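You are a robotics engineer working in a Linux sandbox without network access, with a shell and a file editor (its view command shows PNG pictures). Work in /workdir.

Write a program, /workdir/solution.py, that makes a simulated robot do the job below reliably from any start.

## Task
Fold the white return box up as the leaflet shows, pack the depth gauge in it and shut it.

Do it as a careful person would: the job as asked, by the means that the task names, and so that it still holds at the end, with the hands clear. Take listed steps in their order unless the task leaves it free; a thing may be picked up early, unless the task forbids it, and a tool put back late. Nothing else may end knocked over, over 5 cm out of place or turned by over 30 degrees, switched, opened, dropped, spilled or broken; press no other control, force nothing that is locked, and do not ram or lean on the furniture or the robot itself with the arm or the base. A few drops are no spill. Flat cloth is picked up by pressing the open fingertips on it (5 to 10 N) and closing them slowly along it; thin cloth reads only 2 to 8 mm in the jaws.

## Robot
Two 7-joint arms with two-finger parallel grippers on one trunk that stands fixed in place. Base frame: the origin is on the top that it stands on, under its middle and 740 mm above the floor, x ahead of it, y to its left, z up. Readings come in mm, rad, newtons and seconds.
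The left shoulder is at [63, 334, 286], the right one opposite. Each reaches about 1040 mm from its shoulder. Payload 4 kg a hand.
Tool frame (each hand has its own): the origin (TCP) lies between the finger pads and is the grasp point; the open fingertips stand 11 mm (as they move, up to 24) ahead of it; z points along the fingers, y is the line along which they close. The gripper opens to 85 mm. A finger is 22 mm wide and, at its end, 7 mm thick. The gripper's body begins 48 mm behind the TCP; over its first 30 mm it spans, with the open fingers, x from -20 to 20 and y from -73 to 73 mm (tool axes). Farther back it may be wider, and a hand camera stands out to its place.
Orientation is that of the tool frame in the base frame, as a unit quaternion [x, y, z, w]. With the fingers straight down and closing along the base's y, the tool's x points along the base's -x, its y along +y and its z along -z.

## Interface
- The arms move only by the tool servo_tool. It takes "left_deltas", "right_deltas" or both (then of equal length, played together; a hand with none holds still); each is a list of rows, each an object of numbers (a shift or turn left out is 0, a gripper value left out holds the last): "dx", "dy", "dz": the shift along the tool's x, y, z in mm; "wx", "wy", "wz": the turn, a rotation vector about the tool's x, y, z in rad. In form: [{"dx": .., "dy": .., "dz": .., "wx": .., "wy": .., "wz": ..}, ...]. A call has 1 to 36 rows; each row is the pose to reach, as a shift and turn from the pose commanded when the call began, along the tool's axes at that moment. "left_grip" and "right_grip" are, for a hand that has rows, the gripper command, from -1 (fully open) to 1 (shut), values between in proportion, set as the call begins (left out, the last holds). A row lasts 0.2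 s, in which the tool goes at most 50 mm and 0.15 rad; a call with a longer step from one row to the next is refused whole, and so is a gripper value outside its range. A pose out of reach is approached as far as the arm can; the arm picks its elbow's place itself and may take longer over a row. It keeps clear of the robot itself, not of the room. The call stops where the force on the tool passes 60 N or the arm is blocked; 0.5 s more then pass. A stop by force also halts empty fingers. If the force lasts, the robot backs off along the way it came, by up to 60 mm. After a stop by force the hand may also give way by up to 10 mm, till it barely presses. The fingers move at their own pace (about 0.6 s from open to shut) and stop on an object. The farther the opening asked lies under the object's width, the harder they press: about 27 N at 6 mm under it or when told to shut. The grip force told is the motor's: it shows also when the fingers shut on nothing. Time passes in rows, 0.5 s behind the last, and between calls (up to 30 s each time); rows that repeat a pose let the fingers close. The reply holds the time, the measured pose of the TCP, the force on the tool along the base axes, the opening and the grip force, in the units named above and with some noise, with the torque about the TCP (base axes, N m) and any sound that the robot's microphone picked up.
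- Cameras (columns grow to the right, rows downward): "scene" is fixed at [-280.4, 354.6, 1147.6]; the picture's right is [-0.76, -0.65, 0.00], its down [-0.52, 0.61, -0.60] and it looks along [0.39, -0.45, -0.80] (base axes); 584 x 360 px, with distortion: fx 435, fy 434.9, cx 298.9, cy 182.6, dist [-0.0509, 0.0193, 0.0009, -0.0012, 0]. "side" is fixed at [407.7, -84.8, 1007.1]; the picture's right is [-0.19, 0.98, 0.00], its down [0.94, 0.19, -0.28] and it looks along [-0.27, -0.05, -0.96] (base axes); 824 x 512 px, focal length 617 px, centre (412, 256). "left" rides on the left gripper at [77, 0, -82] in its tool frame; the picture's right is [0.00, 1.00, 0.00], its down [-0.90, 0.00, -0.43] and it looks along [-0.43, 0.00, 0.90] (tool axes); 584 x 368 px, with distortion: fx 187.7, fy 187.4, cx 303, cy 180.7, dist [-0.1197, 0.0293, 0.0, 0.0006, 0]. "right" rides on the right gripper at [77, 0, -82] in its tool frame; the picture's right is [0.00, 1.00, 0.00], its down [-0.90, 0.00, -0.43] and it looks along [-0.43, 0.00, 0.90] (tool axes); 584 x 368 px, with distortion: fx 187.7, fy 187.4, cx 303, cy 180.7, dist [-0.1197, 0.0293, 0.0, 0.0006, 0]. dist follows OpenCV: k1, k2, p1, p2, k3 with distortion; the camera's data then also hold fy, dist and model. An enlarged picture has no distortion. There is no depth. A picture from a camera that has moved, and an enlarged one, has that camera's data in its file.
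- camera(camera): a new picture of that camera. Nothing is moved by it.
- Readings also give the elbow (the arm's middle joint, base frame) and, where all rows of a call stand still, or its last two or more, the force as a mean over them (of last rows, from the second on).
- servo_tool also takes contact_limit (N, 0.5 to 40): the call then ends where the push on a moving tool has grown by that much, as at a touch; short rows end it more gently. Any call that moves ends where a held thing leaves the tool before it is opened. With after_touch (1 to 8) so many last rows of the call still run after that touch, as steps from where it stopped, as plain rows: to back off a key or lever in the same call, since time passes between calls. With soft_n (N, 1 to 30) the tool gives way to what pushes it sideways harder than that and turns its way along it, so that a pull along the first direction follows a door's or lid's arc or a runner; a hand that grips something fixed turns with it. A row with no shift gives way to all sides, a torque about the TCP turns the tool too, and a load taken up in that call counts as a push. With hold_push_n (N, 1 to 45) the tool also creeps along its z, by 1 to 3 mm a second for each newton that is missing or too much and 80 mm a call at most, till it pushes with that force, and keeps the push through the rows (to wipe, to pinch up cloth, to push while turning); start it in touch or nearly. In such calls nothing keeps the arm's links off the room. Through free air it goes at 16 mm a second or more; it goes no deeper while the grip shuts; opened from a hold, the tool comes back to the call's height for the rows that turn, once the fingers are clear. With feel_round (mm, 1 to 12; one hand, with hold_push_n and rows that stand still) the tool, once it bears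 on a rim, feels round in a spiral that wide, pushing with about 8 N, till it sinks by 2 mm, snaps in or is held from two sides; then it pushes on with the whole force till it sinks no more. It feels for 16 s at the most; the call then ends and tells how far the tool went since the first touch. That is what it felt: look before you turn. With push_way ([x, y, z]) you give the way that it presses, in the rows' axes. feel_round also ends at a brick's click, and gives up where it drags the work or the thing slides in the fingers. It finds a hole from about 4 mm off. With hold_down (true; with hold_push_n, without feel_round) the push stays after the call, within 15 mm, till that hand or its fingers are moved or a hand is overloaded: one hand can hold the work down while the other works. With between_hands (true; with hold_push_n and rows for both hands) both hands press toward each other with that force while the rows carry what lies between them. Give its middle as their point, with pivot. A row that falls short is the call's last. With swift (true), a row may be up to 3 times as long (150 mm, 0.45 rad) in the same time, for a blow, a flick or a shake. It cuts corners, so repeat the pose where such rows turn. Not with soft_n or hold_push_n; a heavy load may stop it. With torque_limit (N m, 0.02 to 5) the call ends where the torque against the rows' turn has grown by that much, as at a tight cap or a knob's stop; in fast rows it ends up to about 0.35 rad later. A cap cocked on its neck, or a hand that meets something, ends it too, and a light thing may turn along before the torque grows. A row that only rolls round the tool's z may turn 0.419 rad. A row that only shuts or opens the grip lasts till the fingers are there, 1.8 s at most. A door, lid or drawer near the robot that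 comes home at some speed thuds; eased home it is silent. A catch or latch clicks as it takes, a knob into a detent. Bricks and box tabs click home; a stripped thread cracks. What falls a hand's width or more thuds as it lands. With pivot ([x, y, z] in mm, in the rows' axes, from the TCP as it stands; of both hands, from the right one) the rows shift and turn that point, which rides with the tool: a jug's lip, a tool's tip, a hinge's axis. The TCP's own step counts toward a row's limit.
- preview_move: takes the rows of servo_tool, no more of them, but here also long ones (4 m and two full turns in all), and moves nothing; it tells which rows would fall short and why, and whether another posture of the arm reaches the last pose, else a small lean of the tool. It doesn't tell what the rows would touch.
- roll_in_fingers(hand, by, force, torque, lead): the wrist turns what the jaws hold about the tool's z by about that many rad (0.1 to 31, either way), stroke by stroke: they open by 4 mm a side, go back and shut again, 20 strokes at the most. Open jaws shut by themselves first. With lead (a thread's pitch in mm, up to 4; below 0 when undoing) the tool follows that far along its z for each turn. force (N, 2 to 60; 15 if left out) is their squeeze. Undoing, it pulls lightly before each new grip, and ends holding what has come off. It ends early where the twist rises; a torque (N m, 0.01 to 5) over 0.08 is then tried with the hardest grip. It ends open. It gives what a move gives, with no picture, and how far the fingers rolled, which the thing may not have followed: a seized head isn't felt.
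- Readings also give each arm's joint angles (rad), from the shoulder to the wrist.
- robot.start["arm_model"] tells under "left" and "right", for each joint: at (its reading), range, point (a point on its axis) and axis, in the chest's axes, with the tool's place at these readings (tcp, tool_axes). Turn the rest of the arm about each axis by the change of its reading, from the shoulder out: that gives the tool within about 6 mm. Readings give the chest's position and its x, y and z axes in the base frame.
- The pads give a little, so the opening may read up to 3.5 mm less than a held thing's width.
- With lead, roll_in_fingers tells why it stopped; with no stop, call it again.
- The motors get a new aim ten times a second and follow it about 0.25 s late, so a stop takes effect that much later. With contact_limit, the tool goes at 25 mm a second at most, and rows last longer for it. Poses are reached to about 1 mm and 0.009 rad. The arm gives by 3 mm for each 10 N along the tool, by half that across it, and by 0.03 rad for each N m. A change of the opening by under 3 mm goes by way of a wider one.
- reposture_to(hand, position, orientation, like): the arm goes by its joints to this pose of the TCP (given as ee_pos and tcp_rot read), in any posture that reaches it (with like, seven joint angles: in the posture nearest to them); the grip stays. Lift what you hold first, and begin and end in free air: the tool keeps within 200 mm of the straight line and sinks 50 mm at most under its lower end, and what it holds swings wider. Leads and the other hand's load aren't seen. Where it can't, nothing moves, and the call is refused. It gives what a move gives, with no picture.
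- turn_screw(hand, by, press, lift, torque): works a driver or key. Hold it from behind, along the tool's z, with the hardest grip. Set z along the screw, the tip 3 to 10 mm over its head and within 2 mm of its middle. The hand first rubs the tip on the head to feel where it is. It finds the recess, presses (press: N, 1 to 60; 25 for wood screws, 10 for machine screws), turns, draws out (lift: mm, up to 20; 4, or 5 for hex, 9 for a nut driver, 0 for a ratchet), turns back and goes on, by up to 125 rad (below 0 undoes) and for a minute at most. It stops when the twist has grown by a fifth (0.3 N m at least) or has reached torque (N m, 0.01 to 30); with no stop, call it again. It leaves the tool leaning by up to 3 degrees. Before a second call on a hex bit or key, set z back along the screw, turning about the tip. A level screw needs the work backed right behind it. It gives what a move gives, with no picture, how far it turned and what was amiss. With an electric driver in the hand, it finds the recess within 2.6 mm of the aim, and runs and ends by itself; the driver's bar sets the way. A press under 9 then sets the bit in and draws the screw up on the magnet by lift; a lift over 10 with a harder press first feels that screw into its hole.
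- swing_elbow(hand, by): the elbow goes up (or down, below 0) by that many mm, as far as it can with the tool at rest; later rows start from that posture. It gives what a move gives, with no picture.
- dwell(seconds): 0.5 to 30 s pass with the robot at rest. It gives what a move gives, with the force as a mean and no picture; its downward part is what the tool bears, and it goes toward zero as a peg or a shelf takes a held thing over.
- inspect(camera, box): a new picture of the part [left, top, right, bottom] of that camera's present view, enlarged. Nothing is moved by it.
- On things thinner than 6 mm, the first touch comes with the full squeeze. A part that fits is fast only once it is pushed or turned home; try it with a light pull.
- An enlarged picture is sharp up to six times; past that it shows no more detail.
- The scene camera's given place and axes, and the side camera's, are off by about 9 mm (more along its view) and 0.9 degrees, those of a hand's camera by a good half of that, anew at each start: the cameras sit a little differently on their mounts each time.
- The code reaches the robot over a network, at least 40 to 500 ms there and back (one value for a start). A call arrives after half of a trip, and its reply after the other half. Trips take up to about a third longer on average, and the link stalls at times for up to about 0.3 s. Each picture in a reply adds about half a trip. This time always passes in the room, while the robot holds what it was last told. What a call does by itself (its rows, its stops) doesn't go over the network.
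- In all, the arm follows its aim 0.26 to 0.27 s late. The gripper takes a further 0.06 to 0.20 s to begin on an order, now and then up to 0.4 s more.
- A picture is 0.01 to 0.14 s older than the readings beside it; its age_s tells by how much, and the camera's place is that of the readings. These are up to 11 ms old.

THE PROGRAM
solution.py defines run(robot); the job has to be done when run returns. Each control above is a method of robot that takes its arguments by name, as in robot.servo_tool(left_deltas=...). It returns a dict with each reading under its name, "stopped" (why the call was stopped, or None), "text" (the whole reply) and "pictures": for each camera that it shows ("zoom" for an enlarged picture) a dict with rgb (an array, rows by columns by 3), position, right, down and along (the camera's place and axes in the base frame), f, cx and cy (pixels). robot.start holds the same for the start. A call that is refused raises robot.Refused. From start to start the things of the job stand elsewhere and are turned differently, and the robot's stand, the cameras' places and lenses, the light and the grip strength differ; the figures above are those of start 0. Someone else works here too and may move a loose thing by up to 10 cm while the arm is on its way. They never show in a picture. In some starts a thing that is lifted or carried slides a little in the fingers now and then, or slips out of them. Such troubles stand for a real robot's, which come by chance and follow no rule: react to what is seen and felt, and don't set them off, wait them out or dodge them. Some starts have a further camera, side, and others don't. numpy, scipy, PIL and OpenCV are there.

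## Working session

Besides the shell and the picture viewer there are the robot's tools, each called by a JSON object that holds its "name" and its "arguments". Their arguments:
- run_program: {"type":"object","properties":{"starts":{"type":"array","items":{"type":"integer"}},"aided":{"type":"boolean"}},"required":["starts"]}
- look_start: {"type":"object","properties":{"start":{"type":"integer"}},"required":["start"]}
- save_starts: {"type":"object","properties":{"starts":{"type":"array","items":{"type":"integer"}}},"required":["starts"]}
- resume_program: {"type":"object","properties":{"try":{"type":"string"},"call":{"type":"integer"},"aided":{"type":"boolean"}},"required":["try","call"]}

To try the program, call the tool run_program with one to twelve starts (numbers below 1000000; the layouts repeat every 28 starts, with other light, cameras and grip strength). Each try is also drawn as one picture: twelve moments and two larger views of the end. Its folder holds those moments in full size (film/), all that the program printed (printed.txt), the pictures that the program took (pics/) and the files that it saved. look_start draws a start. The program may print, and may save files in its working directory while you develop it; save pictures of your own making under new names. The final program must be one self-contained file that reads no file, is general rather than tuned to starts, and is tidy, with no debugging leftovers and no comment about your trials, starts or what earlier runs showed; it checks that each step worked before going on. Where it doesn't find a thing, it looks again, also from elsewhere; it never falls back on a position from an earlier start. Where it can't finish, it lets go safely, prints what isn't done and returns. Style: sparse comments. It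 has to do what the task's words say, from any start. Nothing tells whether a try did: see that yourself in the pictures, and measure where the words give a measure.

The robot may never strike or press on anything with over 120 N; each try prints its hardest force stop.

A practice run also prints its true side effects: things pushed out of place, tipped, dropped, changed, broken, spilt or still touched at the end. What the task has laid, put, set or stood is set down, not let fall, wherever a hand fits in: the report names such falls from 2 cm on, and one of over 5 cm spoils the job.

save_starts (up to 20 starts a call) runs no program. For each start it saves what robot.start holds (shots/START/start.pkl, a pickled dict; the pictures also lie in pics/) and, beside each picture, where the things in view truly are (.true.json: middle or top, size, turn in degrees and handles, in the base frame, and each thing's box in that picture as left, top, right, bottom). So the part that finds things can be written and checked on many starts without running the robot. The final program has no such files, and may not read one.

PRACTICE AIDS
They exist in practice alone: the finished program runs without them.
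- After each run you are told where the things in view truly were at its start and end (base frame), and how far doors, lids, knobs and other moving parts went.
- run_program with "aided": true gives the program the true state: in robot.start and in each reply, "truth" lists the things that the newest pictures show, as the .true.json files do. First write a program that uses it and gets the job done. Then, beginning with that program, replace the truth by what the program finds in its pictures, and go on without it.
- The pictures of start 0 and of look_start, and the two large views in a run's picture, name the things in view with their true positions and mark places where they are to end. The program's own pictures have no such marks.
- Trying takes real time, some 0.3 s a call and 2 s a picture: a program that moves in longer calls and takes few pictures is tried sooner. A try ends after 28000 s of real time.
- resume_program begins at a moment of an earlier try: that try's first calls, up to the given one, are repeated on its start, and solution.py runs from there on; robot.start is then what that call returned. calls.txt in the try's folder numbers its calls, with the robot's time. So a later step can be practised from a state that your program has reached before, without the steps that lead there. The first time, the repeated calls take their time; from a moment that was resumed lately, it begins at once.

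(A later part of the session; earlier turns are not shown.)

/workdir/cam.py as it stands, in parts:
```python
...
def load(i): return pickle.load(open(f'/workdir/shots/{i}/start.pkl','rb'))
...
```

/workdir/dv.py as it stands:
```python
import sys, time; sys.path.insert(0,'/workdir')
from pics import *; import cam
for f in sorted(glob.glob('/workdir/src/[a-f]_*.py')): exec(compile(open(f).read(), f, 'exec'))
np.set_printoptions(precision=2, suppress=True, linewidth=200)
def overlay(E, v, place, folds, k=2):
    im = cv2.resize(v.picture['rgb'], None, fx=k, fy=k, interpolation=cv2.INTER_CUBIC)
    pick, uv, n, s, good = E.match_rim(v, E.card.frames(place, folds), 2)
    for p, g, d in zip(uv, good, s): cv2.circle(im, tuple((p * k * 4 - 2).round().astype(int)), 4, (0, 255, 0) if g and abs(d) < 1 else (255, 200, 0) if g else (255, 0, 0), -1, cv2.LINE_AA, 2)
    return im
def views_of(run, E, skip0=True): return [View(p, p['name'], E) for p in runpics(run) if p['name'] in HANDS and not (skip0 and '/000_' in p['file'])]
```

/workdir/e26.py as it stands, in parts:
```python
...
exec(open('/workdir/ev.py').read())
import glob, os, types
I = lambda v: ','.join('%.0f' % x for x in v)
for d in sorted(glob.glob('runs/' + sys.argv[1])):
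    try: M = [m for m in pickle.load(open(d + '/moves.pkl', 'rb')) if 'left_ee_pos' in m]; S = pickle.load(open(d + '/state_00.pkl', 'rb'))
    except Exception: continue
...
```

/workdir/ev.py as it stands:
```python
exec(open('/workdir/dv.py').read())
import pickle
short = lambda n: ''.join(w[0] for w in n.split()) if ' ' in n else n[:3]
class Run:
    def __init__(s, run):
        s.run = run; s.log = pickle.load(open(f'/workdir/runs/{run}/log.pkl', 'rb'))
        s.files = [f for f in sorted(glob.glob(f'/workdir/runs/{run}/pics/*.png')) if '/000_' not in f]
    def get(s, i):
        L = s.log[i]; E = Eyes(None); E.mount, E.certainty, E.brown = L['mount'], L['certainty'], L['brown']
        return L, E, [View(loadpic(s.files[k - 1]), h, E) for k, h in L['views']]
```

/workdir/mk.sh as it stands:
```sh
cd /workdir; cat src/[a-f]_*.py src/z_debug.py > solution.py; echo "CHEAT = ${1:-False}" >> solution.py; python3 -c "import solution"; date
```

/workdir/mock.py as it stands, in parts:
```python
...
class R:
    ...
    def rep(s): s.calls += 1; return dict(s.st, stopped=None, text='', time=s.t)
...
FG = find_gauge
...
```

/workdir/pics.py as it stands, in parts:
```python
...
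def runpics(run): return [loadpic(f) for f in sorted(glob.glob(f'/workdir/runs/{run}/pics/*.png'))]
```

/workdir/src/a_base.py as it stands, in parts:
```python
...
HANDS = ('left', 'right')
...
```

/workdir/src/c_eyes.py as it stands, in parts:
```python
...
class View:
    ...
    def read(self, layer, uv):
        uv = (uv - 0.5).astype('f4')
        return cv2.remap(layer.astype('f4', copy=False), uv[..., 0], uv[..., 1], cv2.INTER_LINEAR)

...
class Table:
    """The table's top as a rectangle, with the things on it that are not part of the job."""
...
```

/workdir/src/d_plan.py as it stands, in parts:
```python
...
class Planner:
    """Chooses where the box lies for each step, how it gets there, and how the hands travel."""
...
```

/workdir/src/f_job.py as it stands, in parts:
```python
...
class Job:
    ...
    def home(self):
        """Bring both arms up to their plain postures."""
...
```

```bash
cd /workdir && cat src/f_job.py
```

```text
# ---------------------------------------------------------------- the job

class Job:
    def __init__(self, robot):
        self.robot, self.arms = robot, Arms(robot)
        self.eyes = Eyes(self.arms)
        self.card = self.eyes.card
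        self.place = self.gauge = self.planner = self.views = None
        self.folds, self.packed, self.calibrated = {}, False, False

    # ---- moving in the box frame

    def at(self, pose):
        return place_pose(self.place, pose)

    def local(self, h):
        return box_pose(self.place, self.arms.aim[h])

    def angle(self, hinge):
        return self.folds.get(hinge, 0)

    def rim(self):
        return self.card.outline(self.place, self.folds)

    def push(self, h):
        return rot_z(self.place[2]).T @ self.arms.force(h)

    def go(self, h, poses, opening=None, **options):
        self.go_both({h: poses}, grip=None if opening is None else {h: opening}, **options)

    def go_both(self, paths, **options):
        self.arms.move({h: [*map(self.at, poses)] for h, poses in paths.items()}, **options)

    def lower(self, h, pose):
        """Come down on the pose from above, slowly at the end."""
        start, near = self.local(h), raised(pose, 30)
        self.go(h, [above(pose, max(start[0][2], near[0][2])), near])
        self.go(h, [pose], step=8, hold=2)
        self.arms.settle(h)

    def press(self, h, pose, force):
        self.lower(h, raised(pose, 9))
        self.go(h, [raised(pose, -6)], step=4, hold=2)
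        if self.push(h)[2] < 2:
            raise Setback('the hand found nothing to press on')
        for _ in range(3):
            self.go(h, [(self.local(h)[0] + 0.35 * (self.push(h) - vec(0, 0, force)), pose[1])], step=4, hold=2)
            if self.push(h)[2] > 0.8 * force:
                break

    def travel(self, goals, grip=None, then=None):
        arms = self.arms
        arms.opening.update(grip or {})
        for attempt in range(3):
            try:
                for leg in self.planner.routes(goals, then or {}):
                    arms.move(leg, hold=2)
                    arms.settle(*leg)
                    for h in leg:
                        arms.lift_elbow(h)
            except Setback:
                for h in HANDS:
                    arms.lift_elbow(h)
            twisted = attempt < 2 and any(map(arms.twisted, HANDS))
            there = all(norm(arms.aim[h][0] - p) + 100 * norm(rot_log(arms.aim[h][1].T @ R)) < 25 for h, (p, R) in goals.items())
            clear = attempt or all(arms.apart({h: stacked(poses), OTHER[h]: arms.aim[OTHER[h]]}).min() > 0 for h, poses in (then or {}).items())
            if there and clear and not twisted:
                return
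            if attempt or twisted:
                self.home()
        raise Setback('the hands could not get there')

    def home(self):
        """Bring both arms up to their plain postures."""
        arms = self.arms
        for z, reach in ((315, 900), (380, 480)):
            ups = {}
            for h, (p, R) in arms.aim.items():
                S = arms.shoulder[h]
                ups[h] = [(vec(*(S + (p - S) * min(1, reach / norm((p - S)[:2])))[:2], max(z, p[2])), R)]
            with suppress(Setback):
                arms.move(ups)
        clearance = lambda h: np.minimum(arms.apart({**arms.aim, h: stacked(arms.swing(h, arms.aim[h], REST[h], 12))}), 40).sum()
        for h in 2 * sorted(HANDS, key=clearance, reverse=True):
            with suppress(Setback):
                if norm(arms.aim[h][0] - REST[h][0]) > 10 or arms.twisted(h):
                    arms.straighten(h, REST[h])

    def rise(self):
        """Low hands go up together, so that they cannot hook on each other."""
        for _ in range(3):
            low = {h: pose for h, pose in self.arms.aim.items() if pose[0][2] < HOVER - 30}
            if not low:
                return
            lift = HOVER - min(p[2] for p, _ in low.values())
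            with suppress(Setback):
                self.arms.move({h: [raised(pose, lift)] for h, pose in low.items()}, step=30, hold=2)
                self.arms.settle(*low)

    # ---- looking

    def survey(self):
        """Raise the hands, then find the table, the blank and the gauge."""
        arms, views = self.arms, []
        self.home()
        for x, heading in ((410, 0), (290, -90), (350, 70), (330, -40)):
            arms.move({h: arms.swing(h, arms.aim[h], (vec(x, 220 * k, 390), tool(heading * k)), 8) for h, k in OUTWARD.items()}, hold=2)
            arms.settle(*HANDS)
            views += [self.eyes.look(h) for h in HANDS]
            if len(views) < 4:
                continue
            everything = views + [self.eyes.look('scene')]
            place, score = self.eyes.search(views, vec(350, 0, 0), {}, 450, range(0, 360, 5), cell=6)
            self.gauge, likeness = find_gauge(everything, (300, 0), 760, 4, range(0, 360, 12))
            if score > 0.3 and likeness > 0.65:
                self.place = self.eyes.refine(views, place, {}, learn=True).place
                covered = np.r_[self.card.shadow(self.place, {}), ground(self.gauge, (48, 48), 8).reshape(-1, 3)]
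                self.planner = Planner(arms, self.card, Table(everything, covered, arms.feet))
                return
        raise GiveUp('the blank and the gauge were not both found')

    def viewpoints(self, h, target, z=HOVER):
        """Poses above the target with room for the hand, in the order of their roll."""
        out = bearing(target[:2] - self.arms.shoulder[h][:2])
        poses = [(vec(*target[:2], z), tool(out + roll)) for roll in range(-140, 141, 20)]
        return [p for p in poses if self.planner.room(h, p) > 5]

    def calibrate(self):
        """Views of the flat blank with the wrists rolled far round tell how the cameras sit on the hands."""
        views = []
        for h in HANDS:
            poses = self.viewpoints(h, self.at((vec(0, 30, 0), np.eye(3)))[0])
            for k in sorted({0, len(poses) // 2, len(poses) - 1}) if poses else ():
                self.travel({h: poses[k]}, {h: 85})
                views.append(self.eyes.look(h))
        if self.eyes.bare(views, self.place, self.folds) < 0.06:
            self.place = self.eyes.refine(views, self.place, self.folds, learn=True).place
            self.calibrated = True

    def sight(self, usual, finished, half, turns):
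        """Fit the box to new pictures from both hands, if it shows clearly in them."""
        self.views = [self.eyes.look(h) for h in HANDS]
        fit = self.eyes.locate(self.views, self.place, self.folds, usual, finished, half, turns)
        clear = fit.count >= 40 and fit.share > 0.18 and self.eyes.bare(self.views, fit.place, fit.folds) < 0.1
        if clear:
            self.place, self.folds = fit.place, fit.folds
        return clear

    def glance(self):
        """Follow small shifts of the box while the hands are at it."""
        if not self.sight({}, True, 40, range(-15, 16, 3)) and self.eyes.bare(self.views, self.place, self.folds) > 0.15:
            raise Setback('the box is not where it was')

    def look(self, usual=None, finished=True):
        """Find the box and the gauge again, and measure the hinges in usual; tells whether a hand had to move for it."""
        nearer = sorted(HANDS, key=lambda h: norm(self.arms.shoulder[h][:2] - self.place[:2]))
        for retry in range(5):
            poses = self.viewpoints(nearer[retry % 2], self.place, 300) if retry > 1 else []
            if poses:
                with suppress(Setback):
                    self.travel({nearer[retry % 2]: poses[len(poses) * (retry - 1) // 4]})
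            if self.sight(usual or {}, finished, *((250, range(-180, 180, 4)) if retry else (130, range(-42, 43, 3)))):
                break
        else:
            raise GiveUp('the box was lost from sight')
        if not self.packed:
            self.spot_gauge(self.views, 180)
        return retry > 1

    def approach(self, goals, grip, then=None):
        """Bring the hands over the box; gives how far it is from where it was expected."""
        before = self.place
        self.travel(goals, grip, then)
        if self.look():
            self.travel(goals, grip, then)
        return norm(wrap(self.place - before))

    # ---- the gauge

    def gauge_gap(self, points):
        return 1e3 if self.packed else norm(points[..., :2] - self.gauge[:2]).min() - norm(GAUGE[:2]) / 2

    def free_gauge(self):
        """Slide the box away from a gauge that lies too near its walls for the fingers."""
        rim, away = self.rim(), (self.place - self.gauge) * (1, 1, 0)
        fingers = place_points(self.gauge, vec((0, 45, 0), (0, -45, 0)))
        if norm(away) > 75 and norm(rim[rim[:, 2] > 8, None, :2] - fingers[:, :2]).min(initial=99) < 28:
            self.slide(self.place + np.outer((30, 50, 70), unit(away)))
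            raise Setback('the gauge lay too near the box')

    def spot_gauge(self, views, half):
        gauge, likeness = find_gauge(views, self.gauge, half, 3 if half < 250 else 4, range(0, 360, 10))
        if likeness > 0.7:
            self.gauge = gauge
        return likeness > 0.7

    def pick_gauge(self, h, place, lean):
        """Come down over the gauge in stages, looking at each, and grip it by its long sides; gives the grasp's place."""
        arms = self.arms
        for z, half in ((HOVER, 200), (110, 80)):
            arms.move({h: [gauge_pose(place, z, lean)]}, hold=2)
            arms.settle(h)
            view, before = self.eyes.look(h), self.gauge
            rough, likeness = find_gauge([view], before, half, 3, range(0, 360, 10))
            if likeness < 0.6:
                self.rise()
                self.seek_gauge()
                raise Setback('the gauge was not where it had been')
            self.gauge = find_gauge([view], rough, 76, 1, rough[2] + np.arange(-8, 9, 2))[0]
            shift = vec(*(self.gauge - before)[:2], wrap(self.gauge[2] - before[2]))
            if norm(shift[:2]) > 30 or abs(shift[2]) > 20:
                raise Setback('the gauge has been moved')
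            place = place + shift
        grasp = gauge_pose(place, GRASP_Z, lean)
        arms.move({h: [raised(grasp, 30)]}, step=15, hold=1)
        arms.move({h: [grasp]}, step=5, hold=1, contact_limit=8)
        arms.move({h: [grasp]}, grip={h: 42}, hold=4)
        return place

    def carry_gauge(self, ends, boxed=False):
        """Take the gauge to one of the ends; where that fails, it is set down at the last clear spot on the way."""
        self.free_gauge()
        arms, (h, lean, track) = self.arms, self.planner.carry(self.gauge, self.rim(), ends)
        pose = lambda row, z=None: gauge_pose(row, z or row[3], lean)
        over_floor = box_pose(self.place, pose(track[-1]))
        self.travel({h: pose(track[0], HOVER)}, {h: 80}, then={h: [*map(pose, track), pose(track[-1], HOVER)]})
        track[0, :3] = self.pick_gauge(h, track[0, :3], lean)
        twist = self.gauge[2] - track[0, 2]
        clear = [k for k, row in enumerate(track[:-1]) if not k or row[3] == CARRY_Z and self.planner.table.inside(row) > 50]
        stops = sorted({*clear[::10], clear[-1], len(track) - 1})

        def bear(poses, step):
            if not self.holds_gauge(h):
                raise Setback('the gauge is not in the fingers')
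            try:
                arms.move({h: poses}, step=step, turn=.1, hold=2, laden=True)
            finally:
                self.gauge = vec(*arms.aim[h][0][:2], twist + bearing(arms.aim[h][1][:, 0]))

        back, rest_z = [], GRASP_Z
        try:
            bear([pose(track[0])], 10)
            for a, b in zip(stops, stops[1:]):
                if a:
                    back = []
                    bear([pose(track[a], GRASP_Z + 7)], 5)
                    if arms.force(h)[2] > 0:
                        raise Setback('the gauge has slid in the fingers and touches the table')
                back = track[a:b + 1]
                if boxed and b == stops[-1]:
                    self.glance()
                    track[a:, :2] += np.linspace(0, 3, b + 1 - a).clip(0, 1)[:, None] * (self.at(over_floor)[0][:2] - track[b, :2])
                bear([*map(pose, track[a:b + 1])], 25)
            if boxed:
                self.glance()
                if norm(self.at(over_floor)[0] - arms.aim[h][0]) > 25:
                    raise Setback('the box has been pushed away')
                bear([self.at(over_floor)], 10)
            back, rest_z = [], GRASP_Z + CARD * boxed
        finally:
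            if len(back) and self.holds_gauge(h):
                try:
                    bear([*map(pose, back[norm(back[:, :2] - self.gauge[:2]).argmin()::-1])], 25)
                except Setback:
                    self.rise()
                    with suppress(Setback):
                        arms.straighten(h, pose(back[0], HOVER))
                    self.gauge = vec(*back[0, :2], twist + back[0, 2])
            self.set_down(h, rest_z + abs(lean) / 7)

    def holds_gauge(self, h):
        return abs(self.arms.gap(h) - GAUGE[1]) < 6

    def set_down(self, h, z):
        """Open the hand, having lowered what it still holds until that touches."""
        arms = self.arms
        if self.holds_gauge(h):
            with suppress(Setback):
                arms.move({h: [raised(arms.aim[h], z - arms.aim[h][0][2])]}, step=4, hold=1, contact_limit=8)
        arms.move({h: [arms.aim[h]]}, grip={h: 66}, hold=3)
        self.rise()

    def seek_gauge(self):
        for h, shift in itertools.product(HANDS, (0, 1, 2)):
            poses = self.viewpoints(h, self.gauge + (self.place - self.gauge) * shift / 2, 300)
            if poses:
                with suppress(Setback):
                    self.travel({h: poses[len(poses) * (shift + 1) // 4]}, {h: 85})
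                if self.spot_gauge([self.eyes.look(h)], 500):
                    return
        raise GiveUp('the gauge was lost from sight')

    # ---- the box

    def slide(self, places):
        """Move the box one straight stretch along these places."""
        h, handle, line = self.planner.hop(self.place, self.folds, places)
        opening = 36 if walls(self.folds) else 85
        change, swept = line[-1] - line[0], [place_pose(p, handle) for p in line]
        if self.approach({h: above(self.at(handle), HOVER)}, {h: opening}, {h: swept + [above(swept[-1], HOVER)]}) > 20:
            return
        if self.gauge_gap(place_points(line, self.card.outline(vec(0, 0, 0), self.folds))) < min(0, self.gauge_gap(self.rim()) - 8):
            return
        try:
            if walls(self.folds):
                self.lower(h, handle)
                self.go(h, [handle], 0, hold=3)
            else:
                self.press(h, handle, 18)
            held, line = self.local(h), self.place + np.linspace(0, 1, 16)[:, None] * change
            self.arms.move({h: [place_pose(p, held) for p in line[1:]]}, step=16, turn=.1, hold=2)
            self.place = line[-1]
        finally:
            self.arms.move({h: [self.arms.aim[h]]}, grip={h: opening}, hold=2)
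            self.rise()
        self.look()

    def arrange(self, steps):
        """Get the box to where both hands can do the first step, with the gauge out of the way."""
        step, goal, hops = steps[0], None, 0
        for _ in range(16):
            for later in steps if goal is None else ():
                later.adapt(self)
            room, choice = self.planner.step_room(self.place[None], step)
            h, stance = step.choices[choice[0]]
            there = goal is not None and norm(wrap(self.planner.grid[goal] - self.place) * (1, 1, 3)) < 8
            stay = room[0] > (12 if hops else 4) or there or hops > 3 and room[0] > 0 or not step.movable
            if stay:
                places = self.place[None]
            else:
                goal = goal or self.planner.goal(self.place, steps)
                places = np.r_[[self.place], self.planner.box_course(self.place, self.folds, goal)]
            needed = np.r_[self.card.outline(vec(0, 0, 0), self.folds), [p for p, _ in stance.work + stance.hold]]
            if not (stay and isinstance(step, Pack)) and self.gauge_gap(place_points(places, needed)) < 25:
                self.carry_gauge(self.planner.parking(self.gauge, places))
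                self.look()
                goal = None if isinstance(step, Pack) else goal
            elif not stay:
                self.slide(places[1:])
                hops += 1
            elif not self.calibrated and not any(self.folds.values()):
                self.calibrate()
                self.look()
            else:
                return h, stance
        raise Setback('the box could not be brought to a good place')

    def prepare(self, steps):
        """Bring the hands over the box and hold it down; gives the working hand and its way to work."""
        step = steps[0]
        h, stance = self.arrange(steps)
        g = OTHER[h]
        if stance.hold:
            hovers = {h: above(self.at(stance.work[0]), HOVER), g: above(self.at(stance.hold[0]), HOVER)}
            if self.approach(hovers, {h: step.opening, g: 0}) > 12:
                raise Setback('the box has been moved')
        if step.force:
            self.press(g, stance.hold[0], step.force)
            self.glance()
        return h, stance.way

    def reorder(self, steps):
        """Of a left step and its right twin, take first the one that suits the box's place."""
        if len(steps) > 1 and steps[0].name.replace('left', 'right') == steps[1].name:
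            left, right = (self.planner.step_room(self.place[None], step)[0][0] for step in steps[:2])
            if left < min(right, 12):
                before, steps[:2] = steps[0].before, steps[1::-1]
                chain(steps, before)

    def do(self, steps):
        step = steps[0]
        for _ in range(8):
            begun = finished = False
            try:
                h, way = self.prepare(steps)
                begun = True
                step.act(self, h, way)
                finished = True
            except Setback as why:
                print(f'{step.name}: {why}')
            self.let_go()
            if begun:
                self.folds.update({hinge: step.before.get(hinge, 0) for hinge in step.usual})
            self.look(step.usual if begun else None, finished)
            if begun and step.done(self):
                self.folds.update(step.usual)
                return
        raise GiveUp(f'{step.name} did not work')

    def let_go(self):
        for h in HANDS:
            if 2 < self.arms.gap(h) < 30:
                self.arms.move({h: [self.arms.aim[h]]}, grip={h: 36}, hold=3)
        self.rise()


def run(robot):
    job, steps = Job(robot), leaflet()
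    try:
        job.survey()
        while steps:
            job.reorder(steps)
            job.do(steps)
            steps.pop(0)
        print('The box is folded, packed and shut.')
    except (GiveUp, Setback, robot.Refused) as why:
        job.let_go()
        print(f'Stopped: {why}. Not done: {", ".join(step.name for step in steps)}.')
```

```bash
cd /workdir && cat mock.py; cat e25.py; bash mk.sh; timeout 300 python3 e25.py 075_start25 9; python3 -m pyflakes src/*.py 2>/dev/null | head -5; cat src/[a-f]_*.py > /tmp/final.py; python3 -m pyflakes /tmp/final.py; nproc
```

```text
"""Kinematic mock: no physics; looks return what the step should have left. Catches Python errors and shows plans."""
exec(open('/workdir/dv.py').read())
import traceback
class R:
    class Refused(Exception): pass
    def __init__(s, n):
        s.start = cam.load(n); s.st = dict(s.start); s.t = 0; s.pics = [p for p in runpics(f'048_start{n}')]; s.calls = 0; s.k = 0
        s.hand = [p for p in s.pics if p['name'] in HANDS and '/000_' not in p['file']]
    def rep(s): s.calls += 1; return dict(s.st, stopped=None, text='', time=s.t)
    def servo_tool(s, **a):
        for h in HANDS:
            if h + '_deltas' in a:
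                D = a[h + '_deltas']; assert 1 <= len(D) <= 36; prev = np.zeros(6)
                for d in D:
                    v = vec(*d.values()); assert norm(v[:3] - prev[:3]) <= 50 and norm(rot_log(rot(prev[3:]).T @ rot(v[3:]))) <= .15; prev = v
                Rm = Rotation.from_quat(s.st[h + '_tcp_rot']).as_matrix()
                s.st[h + '_ee_pos'] = vec(*s.st[h + '_ee_pos']) + Rm @ v[:3]; s.st[h + '_tcp_rot'] = Rotation.from_matrix(Rm @ rot(v[3:])).as_quat()
                o = 42.5 * (1 - a[h + '_grip']); s.st[h + '_opening'] = 52 if abs(o - 42) < .1 else o
                x = Rm[:, 0]; s.st[h + '_mean force'] = vec(*x[:2] * 20, 6)
        s.t += .2 * len(D) + .7; return s.rep()
    def reposture_to(s, hand, position, orientation, like):
        s.st[hand + '_ee_pos'], s.st[hand + '_tcp_rot'] = position, orientation; return s.rep()
    def swing_elbow(s, hand, by): return s.rep()
    def dwell(s, seconds): return s.rep()
    def camera(s, camera):
        p = [p for p in s.pics if p['name'] == 'scene'][0] if camera == 'scene' else s.hand[s.k % 4]; s.k += camera != 'scene'
        return dict(s.rep(), pictures={camera: p})
def fake_sight(self, usual, finished, half, turns):
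    self.nlook = getattr(self, 'nlook', 0) + 2; self.views = []
    self.folds = {**self.folds, **usual}; return True
Job.sight = fake_sight
Arms.lift_elbow = lambda self, h: None
Arms.drift = lambda self, h: vec(0, 0, 0)
Eyes.support = lambda *a: 0
RollIn.done = lambda self, job: job.folds.update(self.usual) or True
def wrapm(name, f):
    old = getattr(Job, name); setattr(Job, name, lambda self, *a, **k: f(old, self, *a, **k))
def _s(old, self):
    global find_gauge
    find_gauge = FG; old(self); find_gauge = lambda views, c, *a: (self.gauge.copy(), 1.0)
FG = find_gauge
wrapm('survey', _s)
def _c(old, self): self.eyes.bare = lambda *a: 0; self.eyes.refine = lambda v, p, f, *a, **k: Fit(p, f, 1, 100, 0); old(self)
wrapm('calibrate', _c)
def _sl(old, self, c): old(self, c); OUT.append('>%s' % self.place.round().astype(int).tolist())
wrapm('slide', _sl)
def _g(old, self, e, **k): old(self, e, **k); OUT.append('G%s' % self.gauge.round().astype(int).tolist())
wrapm('carry_gauge', _g)
def _a(old, self, st):
    r = old(self, st); OUT.append('%d%s' % (15 - len(st), r[0][0])); return r
wrapm('arrange', _a)
_m = Arms.move
def mv(self, paths, **k):
    r = _m(self, paths, **k)
    P = getattr(JOB[0], 'planner', None)
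    if P:
        for h, p in paths.items():
            m = P.room(h, stacked(p)).min()
            if m < -8:
                q = p[int(P.room(h, stacked(p)).argmin())]; c, rr = self.balls(h, *q); sp = norm(c[8] - self.shoulder[h])
                why = 'tbl' if self.ease(h, *q, c, rr) > m + .1 else 'near' if abs(sp - 252 - m) < .1 else 'far' if abs(710 - sp - m) < .1 else 'roll' if abs(1.5 * (172 - abs(self.roll(h, *q))) - m) < .1 else 'bend' if abs(2.5 * (113 - np.degrees(np.arccos(unit(c[8] - c[12]) @ q[1][:, 2]))) - m) < .1 else 'pillar%d@%d,%d,%d' % ((norm(c[:13, None, :2] - self.feet).min(-1) - rr[:13]).argmin(), *q[0])
                w = '(%s %s %d %s)' % (h[0], why, m // 10 * 10, traceback.extract_stack()[-2].name)
                if w not in OUT[-4:]: OUT.append(w)
        m = self.apart(self.aim, skip=8)
        w = '(apart %d %s)' % (m // 10 * 10, [f.name for f in traceback.extract_stack()[:-1] if f.name not in ('go', 'go_both', 'lower')][-1])
        if m < -5 and w not in OUT[-4:]: OUT.append(w)
    return r
Arms.move = mv
JOB = [None]; _i = Job.__init__
def ini(self, r): _i(self, r); JOB[0] = self
Job.__init__ = ini
for n in map(int, sys.argv[1:]):
    OUT = []; r = R(n); t = time.time(); run(r)
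    print(n, ' '.join(OUT[:70]).replace(', ', ','), '| sim %.0f cpu %.0f' % (r.t, time.time() - t), flush=True)
"""python3 e25.py RUN STEP: replay the first travel of a step's arrange."""
exec(open('/workdir/ev.py').read())
import types
I = lambda v: ','.join('%.0f' % x for x in v)
run, k = sys.argv[1], int(sys.argv[2]); d = 'runs/' + run
M = pickle.load(open(d + '/moves.pkl', 'rb')); S = pickle.load(open(d + '/state_%02d.pkl' % k, 'rb'))
m = [m for m in M[:S['call']] if 'left_ee_pos' in m][-1]
job = Job(types.SimpleNamespace(start={**m, **S['start']}))
T = Table.__new__(Table); T.__dict__ = S['table']; job.planner = P = Planner(job.arms, job.card, T)
job.place, job.folds, job.gauge, job.calibrated = S['place'], S['folds'], S['gauge_place'], True
class Done(Exception): pass
def travel(goals, grip=None, then=None):
    A = job.arms; print('goals', {h: (I(p), round(bearing(R[:, 0]))) for h, (p, R) in goals.items()}, 'now', {h: I(A.aim[h][0]) for h in HANDS})
    now = dict(A.aim)
    for leg in P.routes(goals, then or {}):
        poses = {h: stacked(leg.get(h, [now[h]])) for h in HANDS}
        print({h: I(p[-1][0]) for h, p in leg.items()}, 'apart', I(A.apart(poses)), 'room', [I(P.room(h, poses[h])) for h in leg])
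        now.update({h: p[-1] for h, p in leg.items()})
    for h, later in (then or {}).items(): print('then', I(A.apart({h: stacked(later), OTHER[h]: now[OTHER[h]]})))
    global G; G = goals, then
    raise Done
job.travel = travel
try: job.prepare(leaflet()[k:])
except Done: pass
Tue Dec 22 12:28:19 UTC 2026
goals {'right': ('187,217,215', -51)} now {'left': '121,-33,238', 'right': '257,73,213'}
{'right': '410,-220,390'} apart 29,41,53,65,77,88,100,111,121,130,139,147,155,162,164,164 room ['77,74,72,70,68,67,65,64,63,62,62,61,60,60,59,59']
{'left': '410,220,390'} apart 164,159,165,177,167,140,122,118,129,151,183,220,248,270,296,296 room ['34,57,81,105,109,104,99,94,89,84,79,74,69,64,59,59']
{'left': '380,330,360'} apart 296,305,313,322,330,338,346,354,362,370,378,386,393,401,408,408 room ['59,60,62,63,64,65,66,67,68,69,70,71,72,73,74,74']
{'right': '187,217,215'} apart 408,377,346,314,281,249,217,187,159,136,119,103,99,82,47,47 room ['59,64,69,73,77,81,84,87,90,92,95,96,90,51,9,9']
then 68,76,85,93,102,101,96,92,89,85,83,81,79,78,78,78,71
2
python3.13: No module named pyflakes
```

```bash
cd /workdir && python3 - <<'E'
s=open('mock.py').read()
s=s.replace("s.pics = [p for p in runpics(f'048_start{n}')]; s.calls = 0; s.k = 0\n        s.hand = [p for p in s.pics if p['name'] in HANDS and '/000_' not in p['file']]","s.calls = 0; s.k = 0; s.n = n")
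s=s.replace("""        p = [p for p in s.pics if p['name'] == 'scene'][0] if camera == 'scene' else s.hand[s.k % 4]; s.k += camera != 'scene'
        return dict(s.rep(), pictures={camera: p})""","""        return dict(s.rep(), pictures={camera: s.start['pictures'][camera]})""")
s=s.replace("""    find_gauge = FG; old(self); find_gauge""","""    import glob
    S = pickle.load(open(sorted(glob.glob(f'runs/07*_start{self.robot.n}/state_00.pkl') or glob.glob(f'runs/0*_start{self.robot.n}/state_00.pkl'))[-1], 'rb'))
    T = Table.__new__(Table); T.__dict__ = S['table']; self.planner = Planner(self.arms, self.card, T); self.place, self.gauge = S['place'], S['gauge_place']; self.home()
    find_gauge""")
open('mock.py','w').write(s)
E
(timeout 500 python3 mock.py 9 > /tmp/m9.txt 2>&1 &) ; timeout 500 python3 mock.py 4 2>&1 | tail -20; sleep 5; cat /tmp/m9.txt | tail
```

```text
Traceback (most recent call last):
  File "/workdir/mock.py", line 74, in <module>
    OUT = []; r = R(n); t = time.time(); run(r)
                                         ~~~^^^
  File "/workdir/src/f_job.py", line 402, in run
    job.survey()
    ~~~~~~~~~~^^
  File "/workdir/mock.py", line 35, in <lambda>
    old = getattr(Job, name); setattr(Job, name, lambda self, *a, **k: f(old, self, *a, **k))
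                                                                       ~^^^^^^^^^^^^^^^^^^^^
  File "/workdir/mock.py", line 39, in _s
    S = pickle.load(open(sorted(glob.glob(f'runs/07*_start{self.robot.n}/state_00.pkl') or glob.glob(f'runs/0*_start{self.robot.n}/state_00.pkl'))[-1], 'rb'))
        ^^^^^^
NameError: name 'pickle' is not defined. Did you forget to import 'pickle'?
  File "/workdir/src/f_job.py", line 402, in run
    job.survey()
    ~~~~~~~~~~^^
  File "/workdir/mock.py", line 35, in <lambda>
    old = getattr(Job, name); setattr(Job, name, lambda self, *a, **k: f(old, self, *a, **k))
                                                                       ~^^^^^^^^^^^^^^^^^^^^
  File "/workdir/mock.py", line 39, in _s
    S = pickle.load(open(sorted(glob.glob(f'runs/07*_start{self.robot.n}/state_00.pkl') or glob.glob(f'runs/0*_start{self.robot.n}/state_00.pkl'))[-1], 'rb'))
        ^^^^^^
NameError: name 'pickle' is not defined. Did you forget to import 'pickle'?
```

```bash
cd /workdir && sed -i 's/^import traceback/import traceback, pickle/' mock.py
(timeout 500 python3 mock.py 9 > /tmp/m9.txt 2>&1 &) ; timeout 500 python3 mock.py 4 2>&1 | tail -20; sleep 5; cat /tmp/m9.txt | tail
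```

```text
right ears: the gauge has slid in the fingers and touches the table
depth gauge: the gauge has slid in the fingers and touches the table
The box is folded, packed and shut.
4 0l 1r >[300,0,90] 2l 3r >[260,-80,160] >[260,-120,180] 4l 5l 6l >[140,-60,270] 7l 8r 9l >[280,20,350] 10l 11l 12r 12l G[279,15,-10] >[260,40,340] 13l 14l | sim 867 cpu 26
left side: the gauge has slid in the fingers and touches the table
left side: the gauge has slid in the fingers and touches the table
depth gauge: the gauge has slid in the fingers and touches the table
The box is folded, packed and shut.
9 >[300,20,90] 0r 1l 2r 3l >[260,-100,170] >[260,-120,180] 4l 5l 6l >[140,-60,270] 7l 8r 9r >[200,140,300] >[240,180,320] 10l 11l 12r 12r G[237,176,140] >[260,40,340] 13l 14l | sim 900 cpu 26
```

{"name": "run_program", "arguments": {"starts": [4,9,25,20,7,27,16,8,0,12,15,22], "aided": true}}

```text
start 4: the program ran to its end; ended at 987 s after 414 calls; force stops 0; side effects: none; picture: runs/076_start4/film.png
truly, at the start (base frame, mm): white return box middle [253.0, -36.0, 2.0], turned 101.0 degrees; depth gauge middle [195.0, 183.0, 10.0], turned 16.0 degrees; white return box inside top [251.0, -36.0, 3.0], turned 101.0 degrees; white return box left front ear middle [353.0, -119.0, 2.0], turned to -0.0 degrees (shut 90.0, open 0.0); white return box inner wall middle [377.0, -11.0, 2.0], turned to -0.0 degrees (shut 90.0, open 0.0); white return box wall top middle [355.0, -15.0, 2.0], turned to -0.0 degrees (shut 90.0, open 0.0); white return box front wall middle [332.0, -20.0, 2.0], turned to -0.0 degrees (shut 90.0, open 0.0); white return box left side middle [273.0, -135.0, 2.0], turned to 0.0 degrees (shut 90.0, open 0.0); white return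 box right front ear middle [314.0, 79.0, 2.0], turned to -0.0 degrees (shut 90.0, open 0.0); white return box left back ear middle [194.0, -151.0, 2.0], turned to 0.0 degrees (shut 90.0, open 0.0); white return box back wall middle [173.0, -52.0, 2.0], turned to -0.0 degrees (shut 90.0, open 0.0); white return box right side middle [233.0, 63.0, 2.0], turned to 0.0 degrees (shut 90.0, open 0.0); white return box left lid wing middle [114.0, -157.0, 2.0], turned to 0.0 degrees (shut 90.0, open 0.0); white return box right back ear middle [154.0, 47.0, 2.0], turned to 0.0 degrees (shut 90.0, open 0.0); white return box lid middle [99.0, -67.0, 2.0], turned to -0.0 degrees (shut 90.0, open 0.0)
truly, at the end (base frame, mm): white return box middle [280.0, 14.0, 2.0], turned -12.0 degrees; depth gauge middle [279.0, 12.0, 13.0], turned -12.0 degrees; white return box inside top [280.0, 16.0, 3.0], turned -12.0 degrees; white return box lid middle [281.0, 19.0, 38.0], turned to 92.1 degrees (shut 90.0, open 0.0); white return box wall top middle [267.0, -43.0, 41.0], turned to 85.3 degrees (shut 90.0, open 0.0); white return box back wall middle [293.0, 74.0, 21.0], turned to 90.6 degrees (shut 90.0, open 0.0); white return box inner wall middle [268.0, -39.0, 22.0], turned to 93.6 degrees (shut 90.0, open 0.0); white return box lid flap middle [269.0, -36.0, 20.0], turned to 88.2 degrees (shut 90.0, open 0.0); white return box front wall middle [267.0, -46.0, 21.0], turned to 89.2 degrees (shut 90.0, open 0.0); white return box right lid wing middle [357.0, 0.0, 24.0], turned to 87.0 degrees (shut 90.0, open 0.0); white return box left lid wing middle [205.0, 34.0, 24.0], turned to 87.1 degrees (shut 90.0, open 0.0); white return box right back ear middle [351.0, 58.0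, 21.0], turned to 90.0 degrees (shut 90.0, open 0.0); white return box left back ear middle [235.0, 84.0, 21.0], turned to 90.0 degrees (shut 90.0, open 0.0); white return box right side middle [360.0, -3.0, 21.0], turned to 89.3 degrees (shut 90.0, open 0.0); white return box left side middle [200.0, 32.0, 21.0], turned to 89.5 degrees (shut 90.0, open 0.0); white return box right front ear middle [324.0, -55.0, 21.0], turned to 89.5 degrees (shut 90.0, open 0.0)
truly, parts that move: white return box left front ear turns from 90 (shut) to 0 (open) degrees: -0 at the start, -69.9 to 150.4 on the way, 89.5 at the end; white return box inner wall turns from 90 (shut) to 0 (open) degrees: -0 at the start, -0 to 112.5 on the way, 93.6 at the end; white return box wall top turns from 90 (shut) to 0 (open) degrees: -0 at the start, -0 to 140.4 on the way, 85.3 at the end; white return box front wall turns from 90 (shut) to 0 (open) degrees: -0 at the start, -0.1 to 90.7 on the way, 89.2 at the end; white return box left side turns from 90 (shut) to 0 (open) degrees: 0 at the start, 0 to 158.3 on the way, 89.5 at the end; white return box right front ear turns from 90 (shut) to 0 (open) degrees: -0 at the start, -68.4 to 150.2 on the way, 89.5 at the end; white return box left back ear turns from 90 (shut) to 0 (open) degrees: 0 at the start, -69.9 to 151.4 on the way, 90 at the end; white return box back wall turns from 90 (shut) to 0 (open) degrees: -0 at the start, -0.2 to 90.7 on the way, 90.6 at the end
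0 RIGHT SIDE t88 252,-36,101 l1 r12
  L3   rs 84/83 
1 LEFT SIDE t141 252,-37,102 r5 r11
  L6   ls 82/83 
  gauge 196,181,20 -> 300,-450,-90
  > 277,61,10 off 
2 RIGHT EARS t263 277,61,10 l1 r26
  L12   rfe 82/82 rbe 82/80 
3 LEFT EARS t325 276,60,10 r4 r16
  L15   lfe 80/82 lbe 83/83 
4 TOP t370 276,61,10 r5 r25
  L17n FAILED  
  L18  [-1.  -1.6 -0.7] top 65/76 
5 FRONT WALL t431 275,60,9 r5 r27
  L20n FAILED  
  L21  [-1.5 -1.7  0.4] top 70/70 fro 43/42 
6 INNER WALL t474 275,62,9 r8 r14
   heard click, click
  L24   inn 96/98 top 82/81 fro 90/89 
7 RIGHT WING t530 276,64,10 l1 r21
  L27   rw 56/59 
  > 142,-86,-100 off 2,-6,0
8 LEFT WING t619 142,-86,-100 l1 r30
  L32  [-1.5 -0.6 -0.4] lw 61/64 
9 FLAP t664 141,-88,-99 r5 r27
  L35   fla 70/67 
  > 285,19,-10 off 
10 LID OFF THE TABLE t762 285,19,-10 l3 r29
  L40   bac 26/25 
11 BACK WALL t798 285,19,-11 l1 r30
  L42n FAILED  
  L43   bac 49/47 lid 21/21 
12 DEPTH GAUGE t838 286,21,-11 l0 r30
  gauge 300,-450,270 -> 283,16,349
13 WINGS t882 286,21,-11 l0 r6
  L49   bac 90/90 lw 85/87 lid 53/54 rw 85/85 
14 FLAP AND LID t937 281,15,-12 l1 r30
  L52  [ 2.1 -1.4 -0.3] bac 91/91 lid 87/92 fla 88/88 
The box is folded, packed and shut.
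real 732 cpu 57 elbows 6 [65.7 28.6  1.9]

start 9: the program ran to its end; ended at 1158 s after 492 calls; force stops 1, the hardest at 60 N; side effects: none; picture: runs/076_start9/film.png
truly, at the start (base frame, mm): white return box middle [170.0, -157.0, 2.0], turned 54.0 degrees; depth gauge middle [199.0, 141.0, 10.0], turned -130.0 degrees; white return box inside top [169.0, -156.0, 3.0], turned 54.0 degrees; white return box right front ear middle [296.0, -124.0, 2.0], turned to -0.0 degrees (shut 90.0, open 0.0); white return box inner wall middle [273.0, -231.0, 2.0], turned to 0.0 degrees (shut 90.0, open 0.0); white return box left front ear middle [178.0, -287.0, 2.0], turned to -0.0 degrees (shut 90.0, open 0.0); white return box wall top middle [254.0, -218.0, 2.0], turned to -0.0 degrees (shut 90.0, open 0.0); white return box right side middle [229.0, -75.0, 2.0], turned to 0.0 degrees (shut 90.0, open 0.0); white return box front wall middle [236.0, -205.0, 2.0], turned to -0.0 degrees (shut 90.0, open 0.0)
truly, at the end (base frame, mm): white return box middle [252.0, 34.0, 2.0], turned -22.0 degrees; depth gauge middle [245.0, 33.0, 13.0], turned 163.0 degrees; white return box inside top [253.0, 36.0, 3.0], turned -22.0 degrees; white return box lid middle [254.0, 38.0, 38.0], turned to 92.3 degrees (shut 90.0, open 0.0); white return box wall top middle [230.0, -20.0, 41.0], turned to 86.4 degrees (shut 90.0, open 0.0); white return box back wall middle [275.0, 91.0, 21.0], turned to 90.4 degrees (shut 90.0, open 0.0); white return box inner wall middle [232.0, -17.0, 22.0], turned to 92.5 degrees (shut 90.0, open 0.0); white return box front wall middle [229.0, -23.0, 21.0], turned to 89.2 degrees (shut 90.0, open 0.0);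 white return box left lid wing middle [181.0, 66.0, 24.0], turned to 87.0 degrees (shut 90.0, open 0.0); white return box right lid wing middle [325.0, 8.0, 24.0], turned to 87.0 degrees (shut 90.0, open 0.0); white return box left back ear middle [218.0, 110.0, 21.0], turned to 89.7 degrees (shut 90.0, open 0.0); white return box left side middle [176.0, 64.0, 21.0], turned to 89.3 degrees (shut 90.0, open 0.0); white return box right back ear middle [329.0, 66.0, 21.0], turned to 89.7 degrees (shut 90.0, open 0.0); white return box right side middle [328.0, 4.0, 21.0], turned to 89.3 degrees (shut 90.0, open 0.0); white return box left front ear middle [177.0, 1.0, 21.0], turned to 89.5 degrees (shut 90.0, open 0.0); white return box right front ear middle [284.0, -42.0, 21.0], turned to 89.5 degrees (shut 90.0, open 0.0)
truly, parts that move: white return box right front ear turns from 90 (shut) to 0 (open) degrees: -0 at the start, -62.6 to 148.4 on the way, 89.5 at the end; white return box inner wall turns from 90 (shut) to 0 (open) degrees: 0 at the start, 0 to 106 on the way, 92.5 at the end; white return box left front ear turns from 90 (shut) to 0 (open) degrees: -0 at the start, -72 to 152.2 on the way, 89.5 at the end; white return box wall top turns from 90 (shut) to 0 (open) degrees: -0 at the start, -0 to 141.3 on the way, 86.4 at the end; white return box right side turns from 90 (shut) to 0 (open) degrees: 0 at the start, -0.1 to 156.4 on the way, 89.3 at the end; white return box front wall turns from 90 (shut) to 0 (open) degrees: -0 at the start, -0.1 to 90.8 on the way, 89.2 at the end; white return box left side turns from 90 (shut) to 0 (open) degrees: 0 at the start, 0 to 158.9 on the way, 89.3 at the end; white return box back wall turns from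 90 (shut) to 0 (open) degrees: -0 at the start, -0.2 to 90.7 on the way, 90.4 at the end
  gauge 204,140,228 -> 250,-550,90
   stop row 16 (left hand): the force on the tool passed its limit at 60 N (the reading 0,0,3 -0,1,1 arrange slide
left side: stopped in row 16 (left hand): the force on the tool passed its limit at 60 N (the readings are from after the stop); the commanded pose is now the measured one
0 LEFT SIDE t171 280,-36,81 r3 r6
  L6   ls 83/84 
1 RIGHT SIDE t221 279,-34,80 l1 r13
  L9   rs 84/83 
2 RIGHT EARS t266 278,-35,81 l1 r13
  L12   rfe 82/81 rbe 83/83 
  > 264,-43,180 off 
  > 282,-19,190 off 
3 LEFT EARS t377 282,-19,190 l0 r22
  L19   lfe 84/84 lbe 82/85 
4 TOP t424 282,-19,190 l0 r22
  L21n FAILED  
  L22   top 78/77 
5 FRONT WALL t483 280,-21,191 l0 r24
  L24n FAILED  
  L25  [-1.7  0.2  0.6] top 72/69 fro 43/43 
  > 262,-181,200 off 
6 INNER WALL t562 262,-181,200 l1 r27
  L30   inn 33/32 top 83/74 fro 51/52 
6 INNER WALL t612 262,-181,200 l1 r28
   heard click, click
  L33   inn 96/99 top 95/80 fro 90/89 
  > 144,-1,-80 off 
7 LEFT WING t700 144,-1,-80 l0 r26
  L38   lw 57/62 
8 RIGHT WING t742 144,-4,-80 r5 r24
  L41   rw 57/60 
9 FLAP t786 142,-1,-81 l0 r19
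  L44   fla 65/71 
  > 240,178,-40 off 
10 LID OFF THE TABLE t889 240,178,-40 l3 r29
  L49   bac 28/26 
11 BACK WALL t929 240,180,-41 l1 r25
  L52   bac 49/47 lid 21/21 
12 DEPTH GAUGE t969 242,181,-40 r0 r30
  gauge 256,-541,90 -> 237,176,140
  > 259,40,-20 off 
13 WINGS t1051 259,40,-20 l0 r15
  L60   bac 90/89 rw 85/86 lid 56/53 lw 85/85 
14 FLAP AND LID t1107 254,37,-22 l1 r4
  L63  [ 2.  -1.1  0.3] bac 91/90 lid 91/92 fla 88/88 
The box is folded, packed and shut.
real 823 cpu 77 elbows 13 [85.9 38.7  1.9]

start 25: the program ran to its end; ended at 1356 s after 611 calls; force stops 0; side effects: none; picture: runs/076_start25/film.png
truly, at the start (base frame, mm): white return box middle [182.0, -85.0, 2.0], turned 111.0 degrees; depth gauge middle [187.0, 115.0, 10.0], turned 28.0 degrees; white return box inside top [180.0, -86.0, 3.0], turned 111.0 degrees; white return box left front ear middle [295.0, -149.0, 2.0], turned to -0.0 degrees (shut 90.0, open 0.0); white return box inner wall middle [300.0, -39.0, 2.0], turned to -0.0 degrees (shut 90.0, open 0.0); white return box left side middle [219.0, -180.0, 2.0], turned to 0.0 degrees (shut 90.0, open 0.0); white return box wall top middle [279.0, -47.0, 2.0], turned to -0.0 degrees (shut 90.0, open 0.0)
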